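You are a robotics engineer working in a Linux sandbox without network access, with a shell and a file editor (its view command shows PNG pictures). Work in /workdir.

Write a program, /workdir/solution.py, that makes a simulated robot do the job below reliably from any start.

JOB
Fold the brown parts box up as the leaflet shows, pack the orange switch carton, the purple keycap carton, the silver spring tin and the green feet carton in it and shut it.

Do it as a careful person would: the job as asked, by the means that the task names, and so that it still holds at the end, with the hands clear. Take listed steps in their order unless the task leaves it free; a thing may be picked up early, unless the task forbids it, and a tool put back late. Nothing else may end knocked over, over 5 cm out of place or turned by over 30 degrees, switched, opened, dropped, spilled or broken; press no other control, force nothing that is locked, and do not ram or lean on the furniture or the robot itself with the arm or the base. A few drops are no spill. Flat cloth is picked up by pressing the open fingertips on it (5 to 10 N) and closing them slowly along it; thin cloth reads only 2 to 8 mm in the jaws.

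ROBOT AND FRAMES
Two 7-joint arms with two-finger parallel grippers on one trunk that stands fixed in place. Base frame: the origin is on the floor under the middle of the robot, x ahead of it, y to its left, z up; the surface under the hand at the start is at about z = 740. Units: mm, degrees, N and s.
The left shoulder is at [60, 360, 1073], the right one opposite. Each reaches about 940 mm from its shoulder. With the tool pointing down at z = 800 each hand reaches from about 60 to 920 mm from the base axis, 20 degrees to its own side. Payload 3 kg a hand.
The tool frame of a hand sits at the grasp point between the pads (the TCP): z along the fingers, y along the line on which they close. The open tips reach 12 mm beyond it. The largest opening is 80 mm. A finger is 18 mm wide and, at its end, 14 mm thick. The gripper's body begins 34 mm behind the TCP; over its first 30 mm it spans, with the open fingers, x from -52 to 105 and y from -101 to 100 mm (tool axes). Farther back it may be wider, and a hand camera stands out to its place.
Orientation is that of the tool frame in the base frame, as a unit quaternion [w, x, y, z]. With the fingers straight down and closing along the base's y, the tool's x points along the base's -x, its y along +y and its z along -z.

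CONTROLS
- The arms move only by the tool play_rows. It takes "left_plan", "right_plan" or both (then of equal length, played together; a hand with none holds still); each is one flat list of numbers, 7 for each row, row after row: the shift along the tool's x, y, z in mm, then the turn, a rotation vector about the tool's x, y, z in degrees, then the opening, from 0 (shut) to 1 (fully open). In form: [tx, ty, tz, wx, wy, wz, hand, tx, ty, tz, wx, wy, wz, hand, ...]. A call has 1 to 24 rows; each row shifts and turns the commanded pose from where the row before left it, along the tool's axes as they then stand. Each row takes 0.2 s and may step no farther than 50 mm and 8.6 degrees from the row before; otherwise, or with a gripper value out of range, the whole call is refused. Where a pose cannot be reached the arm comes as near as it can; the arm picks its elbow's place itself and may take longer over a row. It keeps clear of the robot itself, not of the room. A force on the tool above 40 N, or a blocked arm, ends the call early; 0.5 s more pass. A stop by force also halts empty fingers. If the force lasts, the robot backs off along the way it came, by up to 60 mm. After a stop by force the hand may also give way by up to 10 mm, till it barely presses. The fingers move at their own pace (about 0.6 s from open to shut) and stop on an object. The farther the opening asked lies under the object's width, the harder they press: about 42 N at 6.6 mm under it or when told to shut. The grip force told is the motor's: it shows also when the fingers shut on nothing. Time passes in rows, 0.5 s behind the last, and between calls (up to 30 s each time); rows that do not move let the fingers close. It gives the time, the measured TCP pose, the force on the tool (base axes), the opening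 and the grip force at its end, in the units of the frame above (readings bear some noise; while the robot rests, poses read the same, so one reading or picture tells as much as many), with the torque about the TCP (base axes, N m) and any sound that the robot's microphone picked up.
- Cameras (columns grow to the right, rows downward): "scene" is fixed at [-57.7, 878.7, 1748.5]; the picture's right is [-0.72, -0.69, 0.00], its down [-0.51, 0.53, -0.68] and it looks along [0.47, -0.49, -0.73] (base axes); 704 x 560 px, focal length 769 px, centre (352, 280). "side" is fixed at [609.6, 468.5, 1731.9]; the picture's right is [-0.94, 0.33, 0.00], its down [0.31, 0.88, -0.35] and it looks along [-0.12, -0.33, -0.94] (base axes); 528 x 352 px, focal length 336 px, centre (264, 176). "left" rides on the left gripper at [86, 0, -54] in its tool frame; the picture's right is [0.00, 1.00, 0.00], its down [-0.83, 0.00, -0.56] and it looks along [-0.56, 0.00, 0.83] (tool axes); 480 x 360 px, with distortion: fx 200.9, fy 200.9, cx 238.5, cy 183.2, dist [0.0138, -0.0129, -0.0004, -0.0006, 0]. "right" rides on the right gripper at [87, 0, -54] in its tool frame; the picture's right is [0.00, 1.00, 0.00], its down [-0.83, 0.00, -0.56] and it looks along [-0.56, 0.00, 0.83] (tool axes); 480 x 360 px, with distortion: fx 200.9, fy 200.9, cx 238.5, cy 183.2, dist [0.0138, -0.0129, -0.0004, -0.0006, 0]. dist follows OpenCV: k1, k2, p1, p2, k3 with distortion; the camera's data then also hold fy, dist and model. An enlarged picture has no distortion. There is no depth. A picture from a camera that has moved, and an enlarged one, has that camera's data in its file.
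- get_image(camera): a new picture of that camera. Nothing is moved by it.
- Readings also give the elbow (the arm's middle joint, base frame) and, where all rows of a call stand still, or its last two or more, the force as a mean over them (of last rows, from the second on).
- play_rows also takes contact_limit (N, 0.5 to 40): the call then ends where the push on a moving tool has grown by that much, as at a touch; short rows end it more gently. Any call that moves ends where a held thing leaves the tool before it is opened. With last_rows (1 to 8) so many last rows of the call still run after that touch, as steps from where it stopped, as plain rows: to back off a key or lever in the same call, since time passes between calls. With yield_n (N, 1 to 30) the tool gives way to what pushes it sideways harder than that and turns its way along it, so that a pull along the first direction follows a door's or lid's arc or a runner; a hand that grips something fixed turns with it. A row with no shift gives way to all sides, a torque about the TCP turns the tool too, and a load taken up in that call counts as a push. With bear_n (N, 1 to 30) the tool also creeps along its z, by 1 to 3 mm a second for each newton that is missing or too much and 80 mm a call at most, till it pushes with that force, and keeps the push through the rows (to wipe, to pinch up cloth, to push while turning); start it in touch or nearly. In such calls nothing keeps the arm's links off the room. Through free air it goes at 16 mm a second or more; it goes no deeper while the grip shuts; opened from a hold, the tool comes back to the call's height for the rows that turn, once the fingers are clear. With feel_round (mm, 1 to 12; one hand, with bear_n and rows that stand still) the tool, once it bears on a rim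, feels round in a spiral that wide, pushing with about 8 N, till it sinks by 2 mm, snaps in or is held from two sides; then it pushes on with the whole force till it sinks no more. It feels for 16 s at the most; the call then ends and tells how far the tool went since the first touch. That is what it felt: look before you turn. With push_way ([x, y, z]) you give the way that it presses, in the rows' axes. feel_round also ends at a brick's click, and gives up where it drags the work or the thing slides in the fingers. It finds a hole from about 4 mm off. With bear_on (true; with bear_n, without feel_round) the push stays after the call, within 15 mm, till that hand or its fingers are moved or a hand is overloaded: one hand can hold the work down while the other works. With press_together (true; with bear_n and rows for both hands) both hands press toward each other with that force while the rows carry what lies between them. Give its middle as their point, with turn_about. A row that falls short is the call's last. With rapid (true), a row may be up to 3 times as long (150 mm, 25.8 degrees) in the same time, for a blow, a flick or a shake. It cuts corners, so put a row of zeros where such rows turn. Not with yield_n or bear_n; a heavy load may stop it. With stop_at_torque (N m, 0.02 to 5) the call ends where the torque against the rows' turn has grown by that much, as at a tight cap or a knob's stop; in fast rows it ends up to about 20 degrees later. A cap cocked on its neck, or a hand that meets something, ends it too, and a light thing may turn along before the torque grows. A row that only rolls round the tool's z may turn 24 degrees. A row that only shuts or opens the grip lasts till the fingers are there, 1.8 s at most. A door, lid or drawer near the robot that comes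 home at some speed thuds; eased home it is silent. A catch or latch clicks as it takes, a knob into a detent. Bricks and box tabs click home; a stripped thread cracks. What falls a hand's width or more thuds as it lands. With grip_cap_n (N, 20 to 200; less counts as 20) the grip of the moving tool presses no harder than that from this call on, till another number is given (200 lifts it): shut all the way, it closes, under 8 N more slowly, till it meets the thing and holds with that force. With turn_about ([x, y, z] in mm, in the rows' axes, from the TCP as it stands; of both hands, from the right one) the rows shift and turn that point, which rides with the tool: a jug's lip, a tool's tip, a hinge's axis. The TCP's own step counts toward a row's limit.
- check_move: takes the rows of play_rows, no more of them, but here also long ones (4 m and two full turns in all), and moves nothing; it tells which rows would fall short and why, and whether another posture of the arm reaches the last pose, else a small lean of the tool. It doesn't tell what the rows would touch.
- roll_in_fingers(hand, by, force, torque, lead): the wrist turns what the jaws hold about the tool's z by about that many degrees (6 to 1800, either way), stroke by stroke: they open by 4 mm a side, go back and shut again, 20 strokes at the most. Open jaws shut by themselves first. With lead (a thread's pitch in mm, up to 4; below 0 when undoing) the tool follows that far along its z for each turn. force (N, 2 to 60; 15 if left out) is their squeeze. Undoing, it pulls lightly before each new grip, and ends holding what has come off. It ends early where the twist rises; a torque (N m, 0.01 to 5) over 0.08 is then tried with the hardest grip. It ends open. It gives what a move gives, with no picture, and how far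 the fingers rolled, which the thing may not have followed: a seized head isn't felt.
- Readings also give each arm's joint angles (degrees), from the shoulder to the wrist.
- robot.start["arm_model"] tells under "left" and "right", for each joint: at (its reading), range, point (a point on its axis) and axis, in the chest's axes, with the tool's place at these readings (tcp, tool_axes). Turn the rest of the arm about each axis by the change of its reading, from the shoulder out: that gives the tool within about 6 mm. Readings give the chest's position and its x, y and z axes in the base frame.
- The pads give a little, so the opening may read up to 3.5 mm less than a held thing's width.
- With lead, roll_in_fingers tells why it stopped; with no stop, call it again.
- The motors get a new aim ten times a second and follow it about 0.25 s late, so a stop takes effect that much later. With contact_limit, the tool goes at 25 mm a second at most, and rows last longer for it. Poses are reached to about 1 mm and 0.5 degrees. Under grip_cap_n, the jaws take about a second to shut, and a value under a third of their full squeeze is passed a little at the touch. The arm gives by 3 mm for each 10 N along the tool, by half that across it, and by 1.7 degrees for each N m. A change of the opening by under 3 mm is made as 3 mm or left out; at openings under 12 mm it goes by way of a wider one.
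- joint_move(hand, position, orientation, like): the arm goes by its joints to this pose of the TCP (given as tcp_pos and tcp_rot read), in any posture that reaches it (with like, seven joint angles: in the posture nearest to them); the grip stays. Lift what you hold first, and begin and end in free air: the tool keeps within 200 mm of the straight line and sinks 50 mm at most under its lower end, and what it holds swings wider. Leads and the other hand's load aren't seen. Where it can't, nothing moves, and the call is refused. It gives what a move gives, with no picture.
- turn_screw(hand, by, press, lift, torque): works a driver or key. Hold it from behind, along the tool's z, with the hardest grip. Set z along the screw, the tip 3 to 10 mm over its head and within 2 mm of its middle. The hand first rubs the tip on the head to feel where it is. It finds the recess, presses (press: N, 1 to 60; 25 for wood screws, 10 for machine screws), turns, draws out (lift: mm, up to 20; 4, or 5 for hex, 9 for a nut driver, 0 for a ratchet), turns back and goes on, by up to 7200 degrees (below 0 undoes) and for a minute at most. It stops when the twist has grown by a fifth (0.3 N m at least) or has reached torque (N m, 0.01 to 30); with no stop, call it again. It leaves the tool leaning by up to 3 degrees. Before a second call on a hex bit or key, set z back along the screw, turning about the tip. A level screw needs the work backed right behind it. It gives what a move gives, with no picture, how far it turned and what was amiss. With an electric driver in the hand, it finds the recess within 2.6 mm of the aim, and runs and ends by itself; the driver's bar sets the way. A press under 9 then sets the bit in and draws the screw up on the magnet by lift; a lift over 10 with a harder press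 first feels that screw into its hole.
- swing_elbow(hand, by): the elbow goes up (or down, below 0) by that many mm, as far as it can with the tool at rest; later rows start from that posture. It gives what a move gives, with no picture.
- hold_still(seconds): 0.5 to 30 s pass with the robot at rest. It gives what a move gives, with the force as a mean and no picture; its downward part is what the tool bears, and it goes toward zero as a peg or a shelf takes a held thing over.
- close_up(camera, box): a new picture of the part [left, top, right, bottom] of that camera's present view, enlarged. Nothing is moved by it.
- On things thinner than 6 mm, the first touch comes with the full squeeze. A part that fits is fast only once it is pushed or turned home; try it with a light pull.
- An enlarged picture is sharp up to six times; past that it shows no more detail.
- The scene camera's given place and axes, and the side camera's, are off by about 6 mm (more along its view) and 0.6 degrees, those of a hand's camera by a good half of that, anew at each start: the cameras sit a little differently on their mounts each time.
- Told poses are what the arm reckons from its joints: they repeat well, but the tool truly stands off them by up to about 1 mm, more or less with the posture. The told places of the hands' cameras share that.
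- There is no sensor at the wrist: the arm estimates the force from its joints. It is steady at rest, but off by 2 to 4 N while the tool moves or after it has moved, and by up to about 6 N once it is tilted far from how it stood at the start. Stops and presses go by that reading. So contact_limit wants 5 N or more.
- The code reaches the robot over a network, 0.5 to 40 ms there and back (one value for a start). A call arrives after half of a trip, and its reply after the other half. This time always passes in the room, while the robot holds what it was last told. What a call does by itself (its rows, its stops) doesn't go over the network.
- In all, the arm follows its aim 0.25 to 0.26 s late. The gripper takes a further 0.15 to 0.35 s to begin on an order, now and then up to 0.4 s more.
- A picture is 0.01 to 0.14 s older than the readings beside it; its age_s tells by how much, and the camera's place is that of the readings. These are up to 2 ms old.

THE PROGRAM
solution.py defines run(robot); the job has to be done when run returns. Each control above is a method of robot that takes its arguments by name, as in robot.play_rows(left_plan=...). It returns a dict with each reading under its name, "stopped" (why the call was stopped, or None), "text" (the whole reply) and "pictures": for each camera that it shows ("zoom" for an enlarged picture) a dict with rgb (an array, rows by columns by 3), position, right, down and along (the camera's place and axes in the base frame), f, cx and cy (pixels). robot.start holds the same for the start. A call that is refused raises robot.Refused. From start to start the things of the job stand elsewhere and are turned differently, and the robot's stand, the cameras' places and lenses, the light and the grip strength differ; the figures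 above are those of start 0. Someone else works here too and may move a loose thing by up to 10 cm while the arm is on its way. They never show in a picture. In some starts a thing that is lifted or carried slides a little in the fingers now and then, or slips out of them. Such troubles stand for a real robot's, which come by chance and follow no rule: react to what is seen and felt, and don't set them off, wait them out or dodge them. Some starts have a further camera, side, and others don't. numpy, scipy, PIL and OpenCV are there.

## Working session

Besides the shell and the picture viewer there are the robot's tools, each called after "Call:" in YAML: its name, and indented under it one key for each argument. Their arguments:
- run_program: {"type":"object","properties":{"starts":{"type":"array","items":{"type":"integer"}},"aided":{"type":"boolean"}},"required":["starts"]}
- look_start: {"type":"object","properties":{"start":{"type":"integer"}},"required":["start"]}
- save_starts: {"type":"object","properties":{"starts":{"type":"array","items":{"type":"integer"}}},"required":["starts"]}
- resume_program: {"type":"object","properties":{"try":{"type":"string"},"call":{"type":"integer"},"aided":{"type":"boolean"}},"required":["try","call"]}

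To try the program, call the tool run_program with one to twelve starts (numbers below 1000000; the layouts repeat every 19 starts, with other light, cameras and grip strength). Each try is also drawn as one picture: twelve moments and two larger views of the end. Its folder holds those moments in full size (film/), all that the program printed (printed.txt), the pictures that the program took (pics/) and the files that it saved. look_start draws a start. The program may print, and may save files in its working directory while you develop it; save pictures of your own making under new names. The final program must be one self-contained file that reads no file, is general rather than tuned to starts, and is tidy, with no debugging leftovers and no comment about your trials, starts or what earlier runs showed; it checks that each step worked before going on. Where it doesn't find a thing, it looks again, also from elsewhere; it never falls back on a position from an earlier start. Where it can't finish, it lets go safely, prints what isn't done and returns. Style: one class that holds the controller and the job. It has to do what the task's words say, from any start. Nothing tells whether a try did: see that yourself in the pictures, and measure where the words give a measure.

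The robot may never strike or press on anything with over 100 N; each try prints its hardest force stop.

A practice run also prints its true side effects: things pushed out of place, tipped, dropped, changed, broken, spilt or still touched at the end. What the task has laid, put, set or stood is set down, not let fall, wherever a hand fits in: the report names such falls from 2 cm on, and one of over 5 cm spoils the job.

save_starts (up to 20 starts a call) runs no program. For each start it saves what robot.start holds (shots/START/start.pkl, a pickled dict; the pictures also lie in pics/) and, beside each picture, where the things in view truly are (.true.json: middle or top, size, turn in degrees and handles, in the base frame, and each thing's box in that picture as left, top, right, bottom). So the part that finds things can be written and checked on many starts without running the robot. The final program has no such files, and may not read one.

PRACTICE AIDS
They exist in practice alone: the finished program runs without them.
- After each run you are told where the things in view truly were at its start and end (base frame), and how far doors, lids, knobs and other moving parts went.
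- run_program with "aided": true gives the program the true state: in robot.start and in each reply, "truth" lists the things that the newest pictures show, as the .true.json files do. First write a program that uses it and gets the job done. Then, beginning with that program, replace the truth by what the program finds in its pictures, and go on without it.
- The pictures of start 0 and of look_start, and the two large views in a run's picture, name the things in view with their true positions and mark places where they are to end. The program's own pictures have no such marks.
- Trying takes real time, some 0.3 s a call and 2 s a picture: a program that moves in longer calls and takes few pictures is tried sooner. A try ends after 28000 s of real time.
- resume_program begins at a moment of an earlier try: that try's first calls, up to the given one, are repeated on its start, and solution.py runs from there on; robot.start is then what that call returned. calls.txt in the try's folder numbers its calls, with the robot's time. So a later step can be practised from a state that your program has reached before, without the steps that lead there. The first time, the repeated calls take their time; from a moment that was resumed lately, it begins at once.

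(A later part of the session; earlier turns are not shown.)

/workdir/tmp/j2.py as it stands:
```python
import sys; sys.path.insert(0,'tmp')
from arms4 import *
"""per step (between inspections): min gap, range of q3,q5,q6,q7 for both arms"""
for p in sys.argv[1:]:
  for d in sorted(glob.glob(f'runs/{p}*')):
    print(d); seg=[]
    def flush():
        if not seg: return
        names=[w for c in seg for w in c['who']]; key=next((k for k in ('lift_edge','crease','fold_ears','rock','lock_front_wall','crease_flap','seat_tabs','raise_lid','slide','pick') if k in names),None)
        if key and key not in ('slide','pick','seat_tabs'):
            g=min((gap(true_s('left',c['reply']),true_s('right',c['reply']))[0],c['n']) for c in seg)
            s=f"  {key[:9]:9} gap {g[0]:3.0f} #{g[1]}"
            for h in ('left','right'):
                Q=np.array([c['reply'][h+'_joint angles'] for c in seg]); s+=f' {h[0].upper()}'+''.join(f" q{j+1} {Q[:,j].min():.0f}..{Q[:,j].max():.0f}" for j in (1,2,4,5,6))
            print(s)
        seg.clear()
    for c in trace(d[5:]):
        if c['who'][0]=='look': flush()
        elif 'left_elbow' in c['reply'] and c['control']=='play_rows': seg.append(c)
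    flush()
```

Call:
run_program:
  starts: [5002,5003,3017]
  aided: true

```text
start 5002: the program ran to its end; ended at 983 s after 590 calls; force stops 0; side effects: none; picture: runs/126_start5002/film.png
truly, at the start (base frame, mm): brown parts box middle [642.0, 201.0, 741.0], turned -47.0 degrees; orange switch carton middle [608.0, -155.0, 754.0], turned -15.0 degrees; brown parts box inside top [643.0, 203.0, 743.0], turned -47.0 degrees; purple keycap carton middle [675.0, -257.0, 753.0], turned -22.0 degrees; silver spring tin middle [580.0, -226.0, 753.0], turned -18.0 degrees; green feet carton middle [703.0, -186.0, 753.0], turned -12.0 degrees; blue order tray middle [639.0, -205.0, 746.0], turned -18.0 degrees; brown parts box front wall middle [578.0, 143.0, 741.0], turned to -0.0 degrees (shut 90.0, open 0.0); brown parts box wall top middle [558.0, 124.0, 741.0], turned to -0.0 degrees (shut 90.0, open 0.0); brown parts box back wall middle [705.0, 260.0, 741.0], turned to -0.0 degrees (shut 90.0, open 0.0); brown parts box inner wall middle [538.0, 105.0, 741.0], turned to -0.0 degrees (shut 90.0, open 0.0); brown parts box right side middle [724.0, 113.0, 741.0], turned to 0.0 degrees (shut 90.0, open 0.0); brown parts box left side middle [559.0, 290.0, 741.0], turned to 0.0 degrees (shut 90.0, open 0.0); brown parts box right front ear middle [660.0, 53.0, 741.0], turned to -0.0 degrees (shut 90.0, open 0.0); brown parts box left front ear middle [495.0, 231.0, 741.0], turned to -0.0 degrees (shut 90.0, open 0.0); brown parts box right back ear middle [787.0, 171.0, 741.0], turned to 0.0 degrees (shut 90.0, open 0.0)
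truly, at the end (base frame, mm): brown parts box middle [533.0, 147.0, 741.0], turned -23.0 degrees; orange switch carton middle [546.0, 173.0, 753.0], turned 156.0 degrees; purple keycap carton middle [526.0, 130.0, 752.0], turned -23.0 degrees; silver spring tin middle [591.0, 125.0, 752.0], turned -17.0 degrees; green feet carton middle [476.0, 175.0, 752.0], turned -113.0 degrees; brown parts box wall top middle [510.0, 93.0, 791.0], turned to 88.0 degrees (shut 90.0, open 0.0); brown parts box right front ear middle [572.0, 67.0, 766.0], turned to 89.6 degrees (shut 90.0, open 0.0); brown parts box front wall middle [509.0, 90.0, 766.0], turned to 89.4 degrees (shut 90.0, open 0.0); brown parts box inner wall middle [512.0, 96.0, 767.0], turned to 91.1 degrees (shut 90.0, open 0.0); brown parts box lid flap middle [513.0, 101.0, 765.0], turned to 84.5 degrees (shut 90.0, open 0.0); brown parts box lid middle [536.0, 153.0, 788.0], turned to 95.1 degrees (shut 90.0, open 0.0); brown parts box right lid wing middle [619.0, 116.0, 770.0], turned to 91.1 degrees (shut 90.0, open 0.0); brown parts box right side middle [622.0, 109.0, 766.0], turned to 89.8 degrees (shut 90.0, open 0.0); brown parts box left front ear middle [448.0, 119.0, 766.0], turned to 89.6 degrees (shut 90.0, open 0.0); brown parts box left back ear middle [492.0, 228.0, 766.0], turned to 89.4 degrees (shut 90.0, open 0.0); brown parts box back wall middle [557.0, 204.0, 766.0], turned to 87.6 degrees (shut 90.0, open 0.0)
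truly, parts that move: brown parts box front wall turns from 90 (shut) to 0 (open) degrees: -0 at the start, -0 to 91.1 on the way, 89.4 at the end; brown parts box wall top turns from 90 (shut) to 0 (open) degrees: -0 at the start, -0 to 92.6 on the way, 88 at the end; brown parts box back wall turns from 90 (shut) to 0 (open) degrees: -0 at the start, -1.2 to 90.6 on the way, 87.6 at the end; brown parts box inner wall turns from 90 (shut) to 0 (open) degrees: -0 at the start, -0 to 108.1 on the way, 91.1 at the end; brown parts box right side turns from 90 (shut) to 0 (open) degrees: 0 at the start, 0 to 140 on the way, 89.8 at the end; brown parts box left side turns from 90 (shut) to 0 (open) degrees: 0 at the start, 0 to 138.7 on the way, 89.8 at the end; brown parts box right front ear turns from 90 (shut) to 0 (open) degrees: -0 at the start, -11.3 to 144.3 on the way, 89.6 at the end; brown parts box left front ear turns from 90 (shut) to 0 (open) degrees: -0 at the start, -8.7 to 145.9 on the way, 89.6 at the end

start 5003: the program ran to its end; ended at 986 s after 592 calls; force stops 0; side effects: none; picture: runs/126_start5003/film.png
truly, at the start (base frame, mm): brown parts box middle [581.0, 241.0, 741.0], turned 57.0 degrees; orange switch carton middle [669.0, -126.0, 754.0], turned -25.0 degrees; brown parts box inside top [580.0, 242.0, 743.0], turned 57.0 degrees; purple keycap carton middle [717.0, -238.0, 753.0], turned -32.0 degrees; silver spring tin middle [628.0, -191.0, 753.0], turned -28.0 degrees; green feet carton middle [757.0, -173.0, 753.0], turned -22.0 degrees; teal t-shirt middle [629.0, -486.0, 786.0], its own corners (two of the hem, then the upper outer ends) [[727.0, -529.0, 742.0], [695.0, -510.0, 741.0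], [726.0, -446.0, 770.0], [725.0, -460.0, 744.0]], the middle of its top edge [570.0, -464.0, 819.0], 12% lying open; blue order tray middle [690.0, -181.0, 746.0], turned -28.0 degrees; brown parts box left side middle [515.0, 140.0, 741.0], turned to 0.0 degrees (shut 90.0, open 0.0); brown parts box front wall middle [653.0, 194.0, 741.0], turned to -0.0 degrees (shut 90.0, open 0.0); brown parts box left front ear middle [588.0, 92.0, 741.0], turned to -0.0 degrees (shut 90.0, open 0.0); brown parts box wall top middle [677.0, 178.0, 741.0], turned to -0.0 degrees (shut 90.0, open 0.0); brown parts box inner wall middle [700.0, 163.0, 741.0], turned to -0.0 degrees (shut 90.0, open 0.0); brown parts box back wall middle [509.0, 288.0, 741.0], turned to -0.0 degrees (shut 90.0, open 0.0); brown parts box left back ear middle [443.0, 187.0, 741.0], turned to 0.0 degrees (shut 90.0, open 0.0); brown parts box right side middle [648.0, 342.0, 741.0], turned to -0.0 degrees (shut 90.0, open 0.0)
truly, at the end (base frame, mm): brown parts box middle [533.0, 150.0, 741.0], turned -24.0 degrees; orange switch carton middle [545.0, 174.0, 753.0], turned 157.0 degrees; brown parts box inside top [534.0, 151.0, 743.0], turned -24.0 degrees; purple keycap carton middle [525.0, 130.0, 752.0], turned -23.0 degrees; silver spring tin middle [589.0, 124.0, 752.0], turned -26.0 degrees; green feet carton middle [475.0, 175.0, 752.0], turned -113.0 degrees; brown parts box wall top middle [510.0, 96.0, 791.0], turned to 89.1 degrees (shut 90.0, open 0.0); brown parts box right front ear middle [571.0, 69.0, 766.0], turned to 89.6 degrees (shut 90.0, open 0.0); brown parts box front wall middle [508.0, 93.0, 766.0], turned to 89.4 degrees (shut 90.0, open 0.0); brown parts box inner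 wall middle [511.0, 100.0, 767.0], turned to 90.1 degrees (shut 90.0, open 0.0); brown parts box lid middle [536.0, 156.0, 787.0], turned to 95.4 degrees (shut 90.0, open 0.0); brown parts box right lid wing middle [620.0, 118.0, 769.0], turned to 89.5 degrees (shut 90.0, open 0.0); brown parts box right side middle [622.0, 111.0, 766.0], turned to 89.8 degrees (shut 90.0, open 0.0); brown parts box left front ear middle [448.0, 123.0, 766.0], turned to 89.6 degrees (shut 90.0, open 0.0); brown parts box left back ear middle [493.0, 231.0, 766.0], turned to 89.5 degrees (shut 90.0, open 0.0); brown parts box back wall middle [558.0, 207.0, 766.0], turned to 87.6 degrees (shut 90.0, open 0.0)
truly, parts that move: brown parts box left side turns from 90 (shut) to 0 (open) degrees: 0 at the start, 0 to 138.6 on the way, 89.8 at the end; brown parts box front wall turns from 90 (shut) to 0 (open) degrees: -0 at the start, -0 to 91.1 on the way, 89.4 at the end; brown parts box left front ear turns from 90 (shut) to 0 (open) degrees: -0 at the start, -8.5 to 145.2 on the way, 89.6 at the end; brown parts box wall top turns from 90 (shut) to 0 (open) degrees: -0 at the start, -0 to 93.1 on the way, 89.1 at the end; brown parts box inner wall turns from 90 (shut) to 0 (open) degrees: -0 at the start, -0 to 109.2 on the way, 90.1 at the end; brown parts box back wall turns from 90 (shut) to 0 (open) degrees: -0 at the start, -1.2 to 90.5 on the way, 87.6 at the end; brown parts box left back ear turns from 90 (shut) to 0 (open) degrees: 0 at the start, -8.4 to 144.9 on the way, 89.5 at the end; brown parts box right side turns from 90 (shut) to 0 (open) degrees: -0 at the start, -0 to 138.7 on the way, 89.8 at the end

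start 3017: the program ran to its end; ended at 173 s after 115 calls; force stops 0; side effects: none; picture: runs/126_start3017/film.png
truly, at the start (base frame, mm): brown parts box middle [456.0, 42.0, 741.0], turned -15.0 degrees; orange switch carton middle [457.0, -306.0, 754.0], turned 79.0 degrees; brown parts box inside top [457.0, 44.0, 743.0], turned -15.0 degrees; purple keycap carton middle [553.0, -231.0, 753.0], turned 72.0 degrees; silver spring tin middle [529.0, -328.0, 753.0], turned 76.0 degrees; green feet carton middle [480.0, -208.0, 753.0], turned 82.0 degrees; blue order tray middle [504.0, -271.0, 746.0], turned 76.0 degrees; brown parts box left side middle [339.0, 74.0, 741.0], turned to 0.0 degrees (shut 90.0, open 0.0); brown parts box front wall middle [433.0, -41.0, 741.0], turned to -0.0 degrees (shut 90.0, open 0.0); teal t-shirt middle [479.0, -636.0, 786.0], its own corners (two of the hem, then the upper outer ends) [[578.0, -679.0, 742.0], [545.0, -660.0, 741.0], [576.0, -596.0, 770.0], [575.0, -610.0, 744.0]], the middle of its top edge [420.0, -615.0, 819.0], 12% lying open; brown parts box left front ear middle [316.0, -10.0, 741.0], turned to -0.0 degrees (shut 90.0, open 0.0); brown parts box wall top middle [426.0, -68.0, 741.0], turned to -0.0 degrees (shut 90.0, open 0.0); brown parts box back wall middle [479.0, 125.0, 741.0], turned to -0.0 degrees (shut 90.0, open 0.0); brown parts box inner wall middle [419.0, -94.0, 741.0], turned to -0.0 degrees (shut 90.0, open 0.0); brown parts box left back ear middle [362.0, 157.0, 741.0], turned to 0.0 degrees (shut 90.0, open 0.0); brown parts box right side middle [573.0, 10.0, 741.0], turned to 0.0 degrees (shut 90.0, open 0.0)
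truly, at the end (base frame, mm): brown parts box middle [490.0, 200.0, 741.0], turned -90.0 degrees; orange switch carton middle [457.0, -306.0, 754.0], turned 79.0 degrees; brown parts box inside top [492.0, 200.0, 743.0], turned -90.0 degrees; purple keycap carton middle [553.0, -231.0, 753.0], turned 72.0 degrees; silver spring tin middle [529.0, -328.0, 753.0], turned 76.0 degrees; green feet carton middle [480.0, -208.0, 753.0], turned 82.0 degrees; brown parts box left back ear middle [575.0, 301.0, 766.0], turned to -0.8 degrees (shut 90.0, open 0.0); brown parts box left side middle [490.0, 300.0, 766.0], turned to 80.9 degrees (shut 90.0, open 0.0); brown parts box right back ear middle [576.0, 79.0, 742.0], turned to 0.1 degrees (shut 90.0, open 0.0); brown parts box right side middle [490.0, 79.0, 742.0], turned to 0.3 degrees (shut 90.0, open 0.0); brown parts box left front ear middle [402.0, 300.0, 766.0], turned to -0.8 degrees (shut 90.0, open 0.0); brown parts box left lid wing middle [660.0, 310.0, 742.0], turned to 0.0 degrees (shut 90.0, open 0.0); brown parts box right lid wing middle [660.0, 90.0, 742.0], turned to 0.3 degrees (shut 90.0, open 0.0); brown parts box right front ear middle [402.0, 79.0, 742.0], turned to 0.3 degrees (shut 90.0, open 0.0); brown parts box back wall middle [576.0, 200.0, 741.0], turned to 0.0 degrees (shut 90.0, open 0.0); yellow duster middle [593.0, 607.0, 767.0], its own corners [[610.0, 565.0, 745.0], [708.0, 603.0, 745.0], [633.0, 542.0, 745.0], [479.0, 613.0, 741.0]], 25% lying open
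truly, parts that move: brown parts box left side turns from 90 (shut) to 0 (open) degrees: 0 at the start, 0 to 137.9 on the way, 80.9 at the end; brown parts box front wall turns from 90 (shut) to 0 (open) degrees: -0 at the start, -0 to 0.2 on the way, 0.2 at the end; brown parts box left front ear turns from 90 (shut) to 0 (open) degrees: -0 at the start, -7 to 0.1 on the way, -0.8 at the end; brown parts box wall top turns from 90 (shut) to 0 (open) degrees: -0 at the start, -0 to -0 on the way, -0 at the end; brown parts box back wall turns from 90 (shut) to 0 (open) degrees: -0 at the start, -0.4 to 0.1 on the way, 0 at the end; brown parts box inner wall turns from 90 (shut) to 0 (open) degrees: -0 at the start, -0 to -0 on the way, -0 at the end; brown parts box left back ear turns from 90 (shut) to 0 (open) degrees: 0 at the start, -7 to 0.1 on the way, -0.8 at the end; brown parts box right side turns from 90 (shut) to 0 (open) degrees: 0 at the start, 0 to 0.3 on the way, 0.3 at the end
```

```bash
cd /workdir && for d in runs/126_*; do echo "== $d"; cut -c1-160 $d/log.txt | awk '/ftbw/{f=1} f || /:|ERR|lift/' | tr '\n' '|' | sed 's/  */ /g'; echo; done; PYTHONPATH=$PYTHONPATH:. python3 tmp/j2.py 126_start5002; PYTHONPATH=$PYTHONPATH:. python3 tmp/arms4.py 126_
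```

```text
== runs/126_start3017
#30 lift r rs 270 -60 -35|#32 KEY [('right hand out of reach, approached as far as the arm can', 'row 1 (row 1: the arm would meet the other arm; short by 36.0 mm and 0.0 degrees)')]|#32 raise a side: right hand out of reach, approached as far as the arm can row 1 (row 1: the arm would meet the other arm; short by 36.0 mm and 0.0 degrees)|#55 lift r ls 270 60 -35|#115 Stopped: the arms cannot get at the right side. Not done: fold the walls, fold the lid, pack the orange switch carton, pack the purple keycap carton, pack |
== runs/126_start5002
#30 lift l ls 270 -60 35|#282 v44 ftbw [535,151,-24] bw=-0/43|#305 v48 ftf [535,152,-24] bw=43/16 lf=58|#322 v52 stbip [480,181,-90] bw=17|#366 v56 rtllw [481,182,-90] llw=91|#410 v60 rtrlw [481,182,-90] rlw=92|#427 v64 stbip [535,152,-24] |#443 v68 stt [536,152,-25] wt=88 iw=91|#468 part ora v75 [ 3.1 -1.5 0.2 0. ] |#555 part gre v102 [ 3.6 -1.3 -0.2 -0. ] |#590 v108 stbip [534,148,-23] bw=20/89 lid=95/89 lf=84/90|#590 The box is folded, packed and shut.|
== runs/126_start5003
#30 lift l rs 90 60 35|#283 v44 ftbw [530,151,-26] bw=0/43|#287 appr r v46 [-2.7 -1.6 -0.3] [266 361]|#306 v48 ftf [530,152,-26] bw=43/17 lf=58|#323 v52 stbip [475,181,-90] bw=17|#335 OFF r pin [ 1.3 -0.5 14.2] 0.4|#367 v56 rtllw [474,181,-91] llw=91|#412 v60 rtrlw [477,182,-90] rlw=90|#429 v64 stbip [531,151,-26] |#445 v68 stt [532,151,-25] wt=89 iw=90|#592 v108 stbip [533,151,-24] bw=21/88 lid=95/90 lf=84/90|#592 The box is folded, packed and shut.|
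runs/126_start5002
  lift_edge gap  86 #35 L q2 10..41 q3 20..62 q5 -51..8 q6 9..51 q7 -105..69 R q2 -15..70 q3 4..43 q5 -12..37 q6 31..47 q7 -92..-34
  lift_edge gap  58 #98 L q2 -4..35 q3 16..34 q5 1..16 q6 15..56 q7 -135..-86 R q2 28..54 q3 11..39 q5 -26..-6 q6 24..45 q7 -55..48
  fold_ears gap  48 #138 L q2 11..37 q3 -7..39 q5 -11..21 q6 11..50 q7 -176..-9 R q2 40..47 q3 13..15 q5 1..2 q6 27..31 q7 34..35
  fold_ears gap  50 #185 L q2 20..28 q3 18..19 q5 14..15 q6 19..26 q7 -11..-10 R q2 29..60 q3 6..43 q5 -42..1 q6 32..50 q7 -112..33
  rock      gap 156 #197 L q2 10..10 q3 14..14 q5 16..16 q6 51..51 q7 -108..-108 R q2 45..57 q3 -36..-1 q5 6..21 q6 2..82 q7 27..55
  lock_fron gap 105 #224 L q2 10..40 q3 2..15 q5 4..16 q6 51..72 q7 -108..4 R q2 24..50 q3 -21..11 q5 -38..13 q6 14..45 q7 -67..7
  rock      gap 116 #274 L q2 -70..0 q3 14..132 q5 20..74 q6 32..96 q7 -110..71 R q2 -11..-11 q3 0..0 q5 23..23 q6 37..37 q7 -82..-82
  crease_fl gap 135 #292 L q2 -4..34 q3 1..42 q5 -53..18 q6 23..81 q7 -136..25 R q2 14..42 q3 5..9 q5 -9..17 q6 35..40 q7 -106..-68
  lift_edge gap  37 #339 L q2 -5..42 q3 -24..8 q5 17..28 q6 29..47 q7 -108..-6 R q2 -16..66 q3 26..47 q5 -18..39 q6 36..45 q7 -94..-46
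  lift_edge gap  15 #400 L q2 -4..40 q3 -31..-5 q5 13..39 q6 29..55 q7 -132..-103 R q2 14..67 q3 12..49 q5 -27..3 q6 36..51 q7 -58..42
  raise_lid gap 130 #574 L q2 0..50 q3 -13..-1 q5 20..57 q6 47..94 q7 -110..42 R q2 19..49 q3 16..41 q5 29..107 q6 -0..6 q7 -160..-122
126_3017 15  | 7 #31 hove 5-5 p2,102 | 80 #67 lift 1-9 p34,19 | 141 #95 pinc 10-10 p196,196 | 249 #5 sett 1-1 p274,285
126_5002 5  | 15 #400 crea 1-1 p-9,14 | 37 #339 lift 1-1 p19,32 | 48 #138 fold 1-1 p50,71 | 50 #185 unpi 1-1 p35,50
126_5003 6  | 21 #402 crea 1-1 p-5,17 | 40 #340 lift 1-1 p20,33 | 48 #139 fold 1-1 p50,64 | 54 #183 fold 1-1 p37,51
```

```bash
cd /workdir; ls; wc -l src/*.py; cat src/a_head.py src/b_motion.py
```

```text
__pycache__
b.sh
dev
dry.py
ed.py
geo.py
l1.sh
l2.sh
lg.sh
m.sh
pics
r.sh
runs
shots
solution.py
solution_102.py
solution_105.py
solution_113.py
src
src_backup_090
src_backup_101
src_backup_105
src_backup_113
st.py
st.sh
start0
t.py
tmp
tools_montage.py
topview.py
tr.py
v_tmp.py
vt.py
zm.py
  187 src/a_head.py
  176 src/b_motion.py
  299 src/c_vision.py
  153 src/d_watch.py
  430 src/e_fold.py
  154 src/f_pack.py
   97 src/g_shut.py
 1496 total
"""Fold the brown parts box, pack the four parts in it and shut it.

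The hand cameras find the box by fitting a jointed model of the blank to its outline. The same fit
tells after each step how far each panel stands, so a step is repeated until it is seen to be done.

Box frame: origin on the table under the middle of the floor, X along the long wall, Y toward the lid.
A pose is (TCP position, tool axes as columns, opening in mm). Lengths are in mm, angles in degrees.
"""
import itertools
from collections import namedtuple
from contextlib import suppress
from functools import partial

import cv2
import numpy as np
from scipy.ndimage import binary_dilation, binary_opening, distance_transform_edt, gaussian_filter
from scipy.optimize import minimize
from scipy.spatial.transform import Rotation

X, Y, Z = np.eye(3)
HANDS = {'left': 1, 'right': -1}
TABLE = 740.0
CARD = 3.0
OPEN = 80.0
TIP = 12.0  # the fingertips, beyond the TCP
WRIST = 207.0  # the wrist, behind the TCP
FOREARM = 310.0  # the point behind the TCP that the arm's swing follows
ELBOWS_OUT = 30  # the swing of the elbows that keeps the wrists apart where the hands work side by side


def vec(*values):
    return np.array(values, float)


def other(hand):
    return 'right' if hand == 'left' else 'left'


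def circle(angle):
    return vec(np.cos(np.radians(angle)), np.sin(np.radians(angle)))


def heading(azimuth):
    return vec(*circle(azimuth), 0)


def wrap(angle, middle=0):
    return (angle - middle + 180) % 360 + middle - 180


def rot(axis, angle=1.0):
    return cv2.Rodrigues(np.radians(angle) * np.asarray(axis, float))[0]


def rotvec(R):
    return np.degrees(Rotation.from_matrix(R).as_rotvec())


def tool(camera, toward=0, lean=0):
    """Fingers down, the camera at the azimuth `camera`, the body leaning to the azimuth `toward`."""
    return rot(heading(toward + 90), lean) @ rot(Z, camera) @ np.diag([1.0, -1, -1])


def tip(point, R, opening, x=0.0, y=0.0):
    """The pose that puts the spot (x, y) of the fingertips' plane at `point`."""
    return np.asarray(point, float) - R @ vec(x, y, TIP), R, opening


def pad(point, R, opening, finger):
    """The pose that puts the pad's end of the finger at the azimuth `finger` at `point`."""
    return tip(point, R, opening, y=np.sign(R[:, 1] @ heading(finger)) * opening / 2)


def against(point, normal, R):
    """The pose in which the shut fingertips touch the card at `point` from the side `normal`."""
    corners = np.array([(x, y, 0) for x in (-8.5, 8.5) for y in (-13, 13)]) @ R.T
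    return tip(point + normal * (CARD / 2 - 0.4 - (corners @ normal).min()), R, 0)


def shifted(pose, by, opening=None):
    return pose[0] + by, pose[1], pose[2] if opening is None else opening


def row(start, end):
    """The row of a plan that leads from one pose to the next."""
    (p, R, _), (q, S, opening) = start, end
    return [float(v) for v in (*(q - p) @ R, *rotvec(R.T @ S), opening / OPEN)]


def prism(outline, bottom, top):
    return np.array([(x, y, z) for z in (bottom, top) for x, y in outline], float)


def block(xs, ys, zs):
    return np.array(list(itertools.product(xs, ys, zs)), float)


def blank():
    """For each panel: its parent, a point of its crease, the azimuth it points to, its corners."""
    def strip(x0, y0, x1, y1):
        return [(-x0, y0), (x0, y0), (x1, y1), (-x1, y1)]

    panels = {
        'floor': (None, (0, 0), 0, strip(96.5, -61.5, 96.5, 61.5)),
        'front wall': ('floor', (0, -61.5), 270, strip(96.5, -61.5, 96.5, -110.8)),
        'wall top': ('front wall', (0, -110.8), 270, strip(93, -110.8, 93, -117.5)),
        'inner wall': ('wall top', (0, -117.5), 270, strip(93.3, -117.5, 91, -163)),
        'back wall': ('floor', (0, 61.5), 90, strip(96.5, 61.5, 96.5, 110.5)),
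        'lid': ('back wall', (0, 110.5), 90, strip(92, 110.5, 92, 223.5)),
        'lid flap': ('lid', (0, 223.5), 90, strip(87.6, 223.5, 76, 264.2))}
    for side, s in (('left', -1), ('right', 1)):
        half = {
            'side': ('floor', (96.5, 0), 90 - 90 * s, [(96.5, -58), (145.4, -58), (145.4, 58), (96.5, 58)]),
            'tab': ('inner wall', (53, -163), 270, [(36, -163), (70, -163), (69, -165.8), (37, -165.8)]),
            'front ear': (f'{side} side', (121, -58), 270,
                          [(98.5, -58), (143.7, -58), (143.7, -97.5), (133.5, -116.8), (98.5, -116.8)]),
            'back ear': (f'{side} side', (121, 58), 90,
                         [(98.5, 58), (143.7, 58), (143.7, 95), (133.8, 114), (98.5, 114)]),
            'lid wing': ('lid', (92, 167), 90 - 90 * s,
                         [(92, 115.8), (106.5, 123), (119, 137), (133, 161), (133, 201.2), (92, 217.2)])}
        for name, (parent, (x, y), azimuth, outline) in half.items():
            panels[f'{side} {name}'] = parent, (s * x, y), azimuth, [(s * x, y) for x, y in outline]
    return {name: (parent, vec(*crease, CARD / 2), azimuth, prism(outline, 0, CARD))
            for name, (parent, crease, azimuth, outline) in panels.items()}


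def gripper(opening):
    """The blocks that enclose a hand, in its tool frame."""
    fingers = [block((-x, x), (s * opening / 2, s * (opening / 2 + y)), z)
               for s in (-1, 1) for x, y, z in ((9, 14, (-6, TIP)), (11, 26, (-34, -6)))]
    return fingers + [block((-21, 21), (-101, 101), (-112, -34))]


PANELS = blank()
CREASES = [name for name in PANELS if name != 'floor' and 'tab' not in name]
LOCKED = {'front wall': 89.5, 'wall top': 80, 'inner wall': 99, 'left side': 89, 'right side': 89,
          'left front ear': 89.5, 'right front ear': 89.5}

# size: along the tool's x, between the fingers, height; hues: the colour's range; place and turn: in the box
Part = namedtuple('Part', 'size hues place turn')
PARTS = {'orange switch carton': Part((76, 38, 20), (-15, 42), (0, 25), 180),
         'purple keycap carton': Part((40, 62, 19), (248, 300), (0, -21), 270),
         'silver spring tin': Part((42, 42, 18), None, (63.5, -2), 0),
         'green feet carton': Part((36, 44, 18), (70, 170), (-63, 0), 180)}


def body(name, middle, R):
    """The corners of a part, those of its top last."""
    (length, width, height), hues, *_ = PARTS[name]
    if hues:
        outline = list(itertools.product((-length / 2, length / 2), (-width / 2, width / 2)))
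    else:
        outline = [width / 2 * circle(azimuth) for azimuth in range(0, 360, 20)]
    return prism(outline, -height / 2, height / 2) @ R.T + middle


def top_face(name, x, y, yaw, level=TABLE + CARD):
    """The corners of the top of a part that lies flat, which is well lit wherever it lies."""
    return np.split(body(name, vec(x, y, level + PARTS[name].size[2] / 2), rot(Z, yaw)), 2)[1]


class Role(namedtuple('Role', 'name worker camera slant y')):
    """How a side or a wing is raised: by which hand, turned which way, the other hand's slant, and at which Y."""

    @property
    def crease(self):
        return vec(PANELS[self.name][1][0], self.y, 0)

    @property
    def sign(self):
        return np.sign(self.crease[0])

    @property
    def outward(self):
        return PANELS[self.name][2]

    @property
    def length(self):
        return 49.2 if 'side' in self.name else 40.7


class Setback(Exception):
    """A step did not go as planned and may be tried again."""


class Impasse(Exception):
    """The job cannot be finished."""


class BoxPacker:
    def __init__(self, robot):
        self.robot = robot
        self.readings = dict(robot.start)
        self.aim = {hand: self.measured(hand) for hand in HANDS}
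        self.clicks = 0
        self.mount = {hand: np.zeros(6) for hand in HANDS}
        self.white = {}
        self.edge, self.leaflet = 200, 925
        self.tray = self.tray_middle = None
        self.tried = []
        self.untouched = True
        self.box = None
        self.angle = dict.fromkeys(CREASES, 0.0)
        self.locked = ()
        self.packed = set()
        self.seen = {}
        self.missed = []

    # ---------------------------------------------------------------- moving

    def call(self, control, **arguments):
        try:
            reply = getattr(self.robot, control)(**arguments)
        except self.robot.Refused as why:
            raise Setback(f'{control} was refused: {why}') from None
        self.readings.update(reply)
        self.clicks += str(reply.get('heard')).count('click')
        return reply

    def wait(self, seconds):
        self.call('hold_still', seconds=seconds)

    def measured(self, hand):
        w, *xyz = self.readings[f'{hand}_tcp_rot']
        return (vec(*self.readings[f'{hand}_tcp_pos']), Rotation.from_quat([*xyz, w]).as_matrix(),
                float(np.clip(self.readings[f'{hand}_gripper_width'], 0, OPEN)))

    def width(self, hand):
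        return self.measured(hand)[2]

    def lag(self, hand):
        """How far the hand stands off its aim, in box axes: the arm gives to what pushes it."""
        return rot(Z, -self.box[2]) @ (self.measured(hand)[0] - self.aim[hand][0])

    def force(self, hand):
        return rot(Z, -self.box[2]) @ vec(*self.readings[f'{hand}_wrist_force'])

    def resync(self, hand):
        self.aim[hand] = *self.measured(hand)[:2], self.aim[hand][2]

    def at(self, point, box=None):
        x, y, yaw = self.box if box is None else box
        return vec(x, y, TABLE) + np.asarray(point, float) @ rot(Z, yaw).T

    def to_base(self, pose, box=None):
        return self.at(pose[0], box), rot(Z, (self.box if box is None else box)[2]) @ pose[1], pose[2]

    def to_box(self, pose):
        back = rot(Z, -self.box[2])
        return back @ (pose[0] - self.at((0, 0, 0))), back @ pose[1], pose[2]

    def play(self, ways, step=45.0, may_lose=False, may_touch=False, **options):
        """Take each hand through its base-frame poses, in rows of at most `step`."""
        stations = {}
        for hand, way in ways.items():
            stations[hand] = []
            for (p, R, _), (q, S, opening) in zip([self.aim[hand], *way], way):
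                turn = rotvec(R.T @ S)
                n = int(max(np.linalg.norm(q - p) / step, np.linalg.norm(turn) / 8.3, 1e-3) + 0.9999)
                stations[hand] += [(p + (q - p) * k / n, R @ rot(turn, k / n), opening) for k in range(1, n + 1)]
        total = max(map(len, stations.values()))
        done = 0
        while done < total:
            plans = {}
            for hand, way in stations.items():
                plans[f'{hand}_plan'] = plan = []
                for k in range(done, min(done + 24, total)):
                    station = way[min(k, len(way) - 1)]
                    plan += row(self.aim[hand], station)
                    self.aim[hand] = station
            reply = self.call('play_rows', **plans, **options)
            notes = [f'{key} {reply[key]}' for key in reply if 'out of reach' in key or 'leant on' in key]
            trouble = reply['stopped'] or ', '.join(notes)
            if not trouble:
                done += 24
                continue
            for hand in ways:
                self.resync(hand)
            if may_touch and 'as much as was asked' in trouble:
                return
            if not (may_lose and 'left the tool' in trouble):
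                raise Setback(trouble)
            done += next(int(word) for word in trouble.split() if word.isdigit())

    def move(self, hand, poses, step=45.0, **options):
        """Take one hand through box-frame poses."""
        self.play({hand: [self.to_base(pose) for pose in poses]}, step, **options)

    def nudge(self, hand, by=(0, 0, 0), opening=None, step=45.0, **options):
        self.play({hand: [shifted(self.aim[hand], vec(*by), opening)]}, step, **options)

    @staticmethod
    def bearing(hand, point):
        """The distance and the azimuth of a point from the hand's shoulder."""
        x, y = point[0] - 60, point[1] - 360 * HANDS[hand]
        return np.hypot(x, y), np.degrees(np.arctan2(y, x))

    def wrist(self, hand, pose):
        """A base-frame pose as the camera's azimuth, the lean and the wrist's roll from its mid-range."""
        point, R, _ = pose
        axis = np.cross(-Z, R[:, 2])
        lean = axis / max(np.linalg.norm(axis), 1e-9) * np.degrees(np.arccos(np.clip(-R[2, 2], -1, 1)))
        x, y, _ = rot(-lean) @ R[:, 0]
        middle = self.bearing(hand, point - FOREARM * R[:, 2])[1] + 180 - 45 * HANDS[hand]
        azimuth = wrap(np.degrees(np.arctan2(y, x)), middle)
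        return azimuth, lean, azimuth - middle

    def route(self, hand, here, pose, height):
        """Poses that rise to `height` and cross over to above a base-frame pose, rolling the way the wrist can."""
        a, b = (vec(*p[:2], max(p[2], TABLE + height)) for p in (here[0], pose[0]))
        (azimuth0, lean0, _), (azimuth1, lean1, _) = self.wrist(hand, here), self.wrist(hand, pose)
        turn = abs(azimuth1 - azimuth0) + np.linalg.norm(lean1 - lean0)
        rows = int(max(np.linalg.norm(b - a) / 44, turn / 8)) + 1
        way = [(a, here[1], here[2])] if a[2] > here[0][2] + 1 else []
        for t in np.linspace(0, 1, rows + 1)[1:]:
            R = rot(lean0 + (lean1 - lean0) * t) @ tool(azimuth0 + (azimuth1 - azimuth0) * t)
            way.append((a + (b - a) * t, R, pose[2]))
        return way

    def travel(self, goals, height=88):
        """Take hands that stand in free air over base-frame poses."""
        for hand in goals:
            if np.linalg.norm(self.measured(hand)[0] - self.aim[hand][0]) > 2.5:
                self.resync(hand)
        self.play({hand: self.route(hand, self.aim[hand], pose, height) for hand, pose in goals.items()})

    def can_play(self, moves):
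        """Whether the robot could take its hands, one at a time, through these (hand, box-frame pose)."""
        here = dict(self.aim)
        plans = {hand: [] for hand in HANDS}
        for hand, pose in moves:
            way = self.route(hand, here[hand], self.to_base(pose), 0)
            for station in [way[len(way) // 2]] * (len(way) > 8) + way[-1:]:
                plans[hand] += row(here[hand], station)
                plans[other(hand)] += row(here[other(hand)], here[other(hand)])
                here[hand] = station
        reply = self.call('check_move', left_plan=plans['left'], right_plan=plans['right'])
        return not any('fall short' in key for key in reply)

    def hover(self, hand, pose, height=88):
        """Go over a box-frame pose."""
        self.travel({hand: self.to_base(pose)}, height)

    def rise(self, hand, height=88):
        self.nudge(hand, Z * max(0, TABLE + height - self.aim[hand][0][2]))

    def settle(self, hand, pose, out=0):
        """Take the arm by its joints to a base-frame pose in free air, with the elbow up and swung `out`."""
        point, R, _ = pose
        side = HANDS[hand]
        swing = -side * self.bearing(hand, point - FOREARM * R[:, 2])[1]
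        roll = side * self.wrist(hand, pose)[2] - 45
        *xyz, w = Rotation.from_matrix(R).as_quat().tolist()
        reply = self.call('joint_move', hand=hand, position=point.tolist(), orientation=[w, *xyz],
                          like=[float(swing - out / 2), 10, out, 115, -out, 60, float(roll + 0.8 * out)])
        self.aim[hand] = point, R, self.aim[hand][2]
        if reply['stopped']:
            self.resync(hand)
            raise Setback(reply['stopped'])

    def settle_arms(self, out=0):
        for hand in HANDS:
            self.settle(hand, self.aim[hand], out)
```

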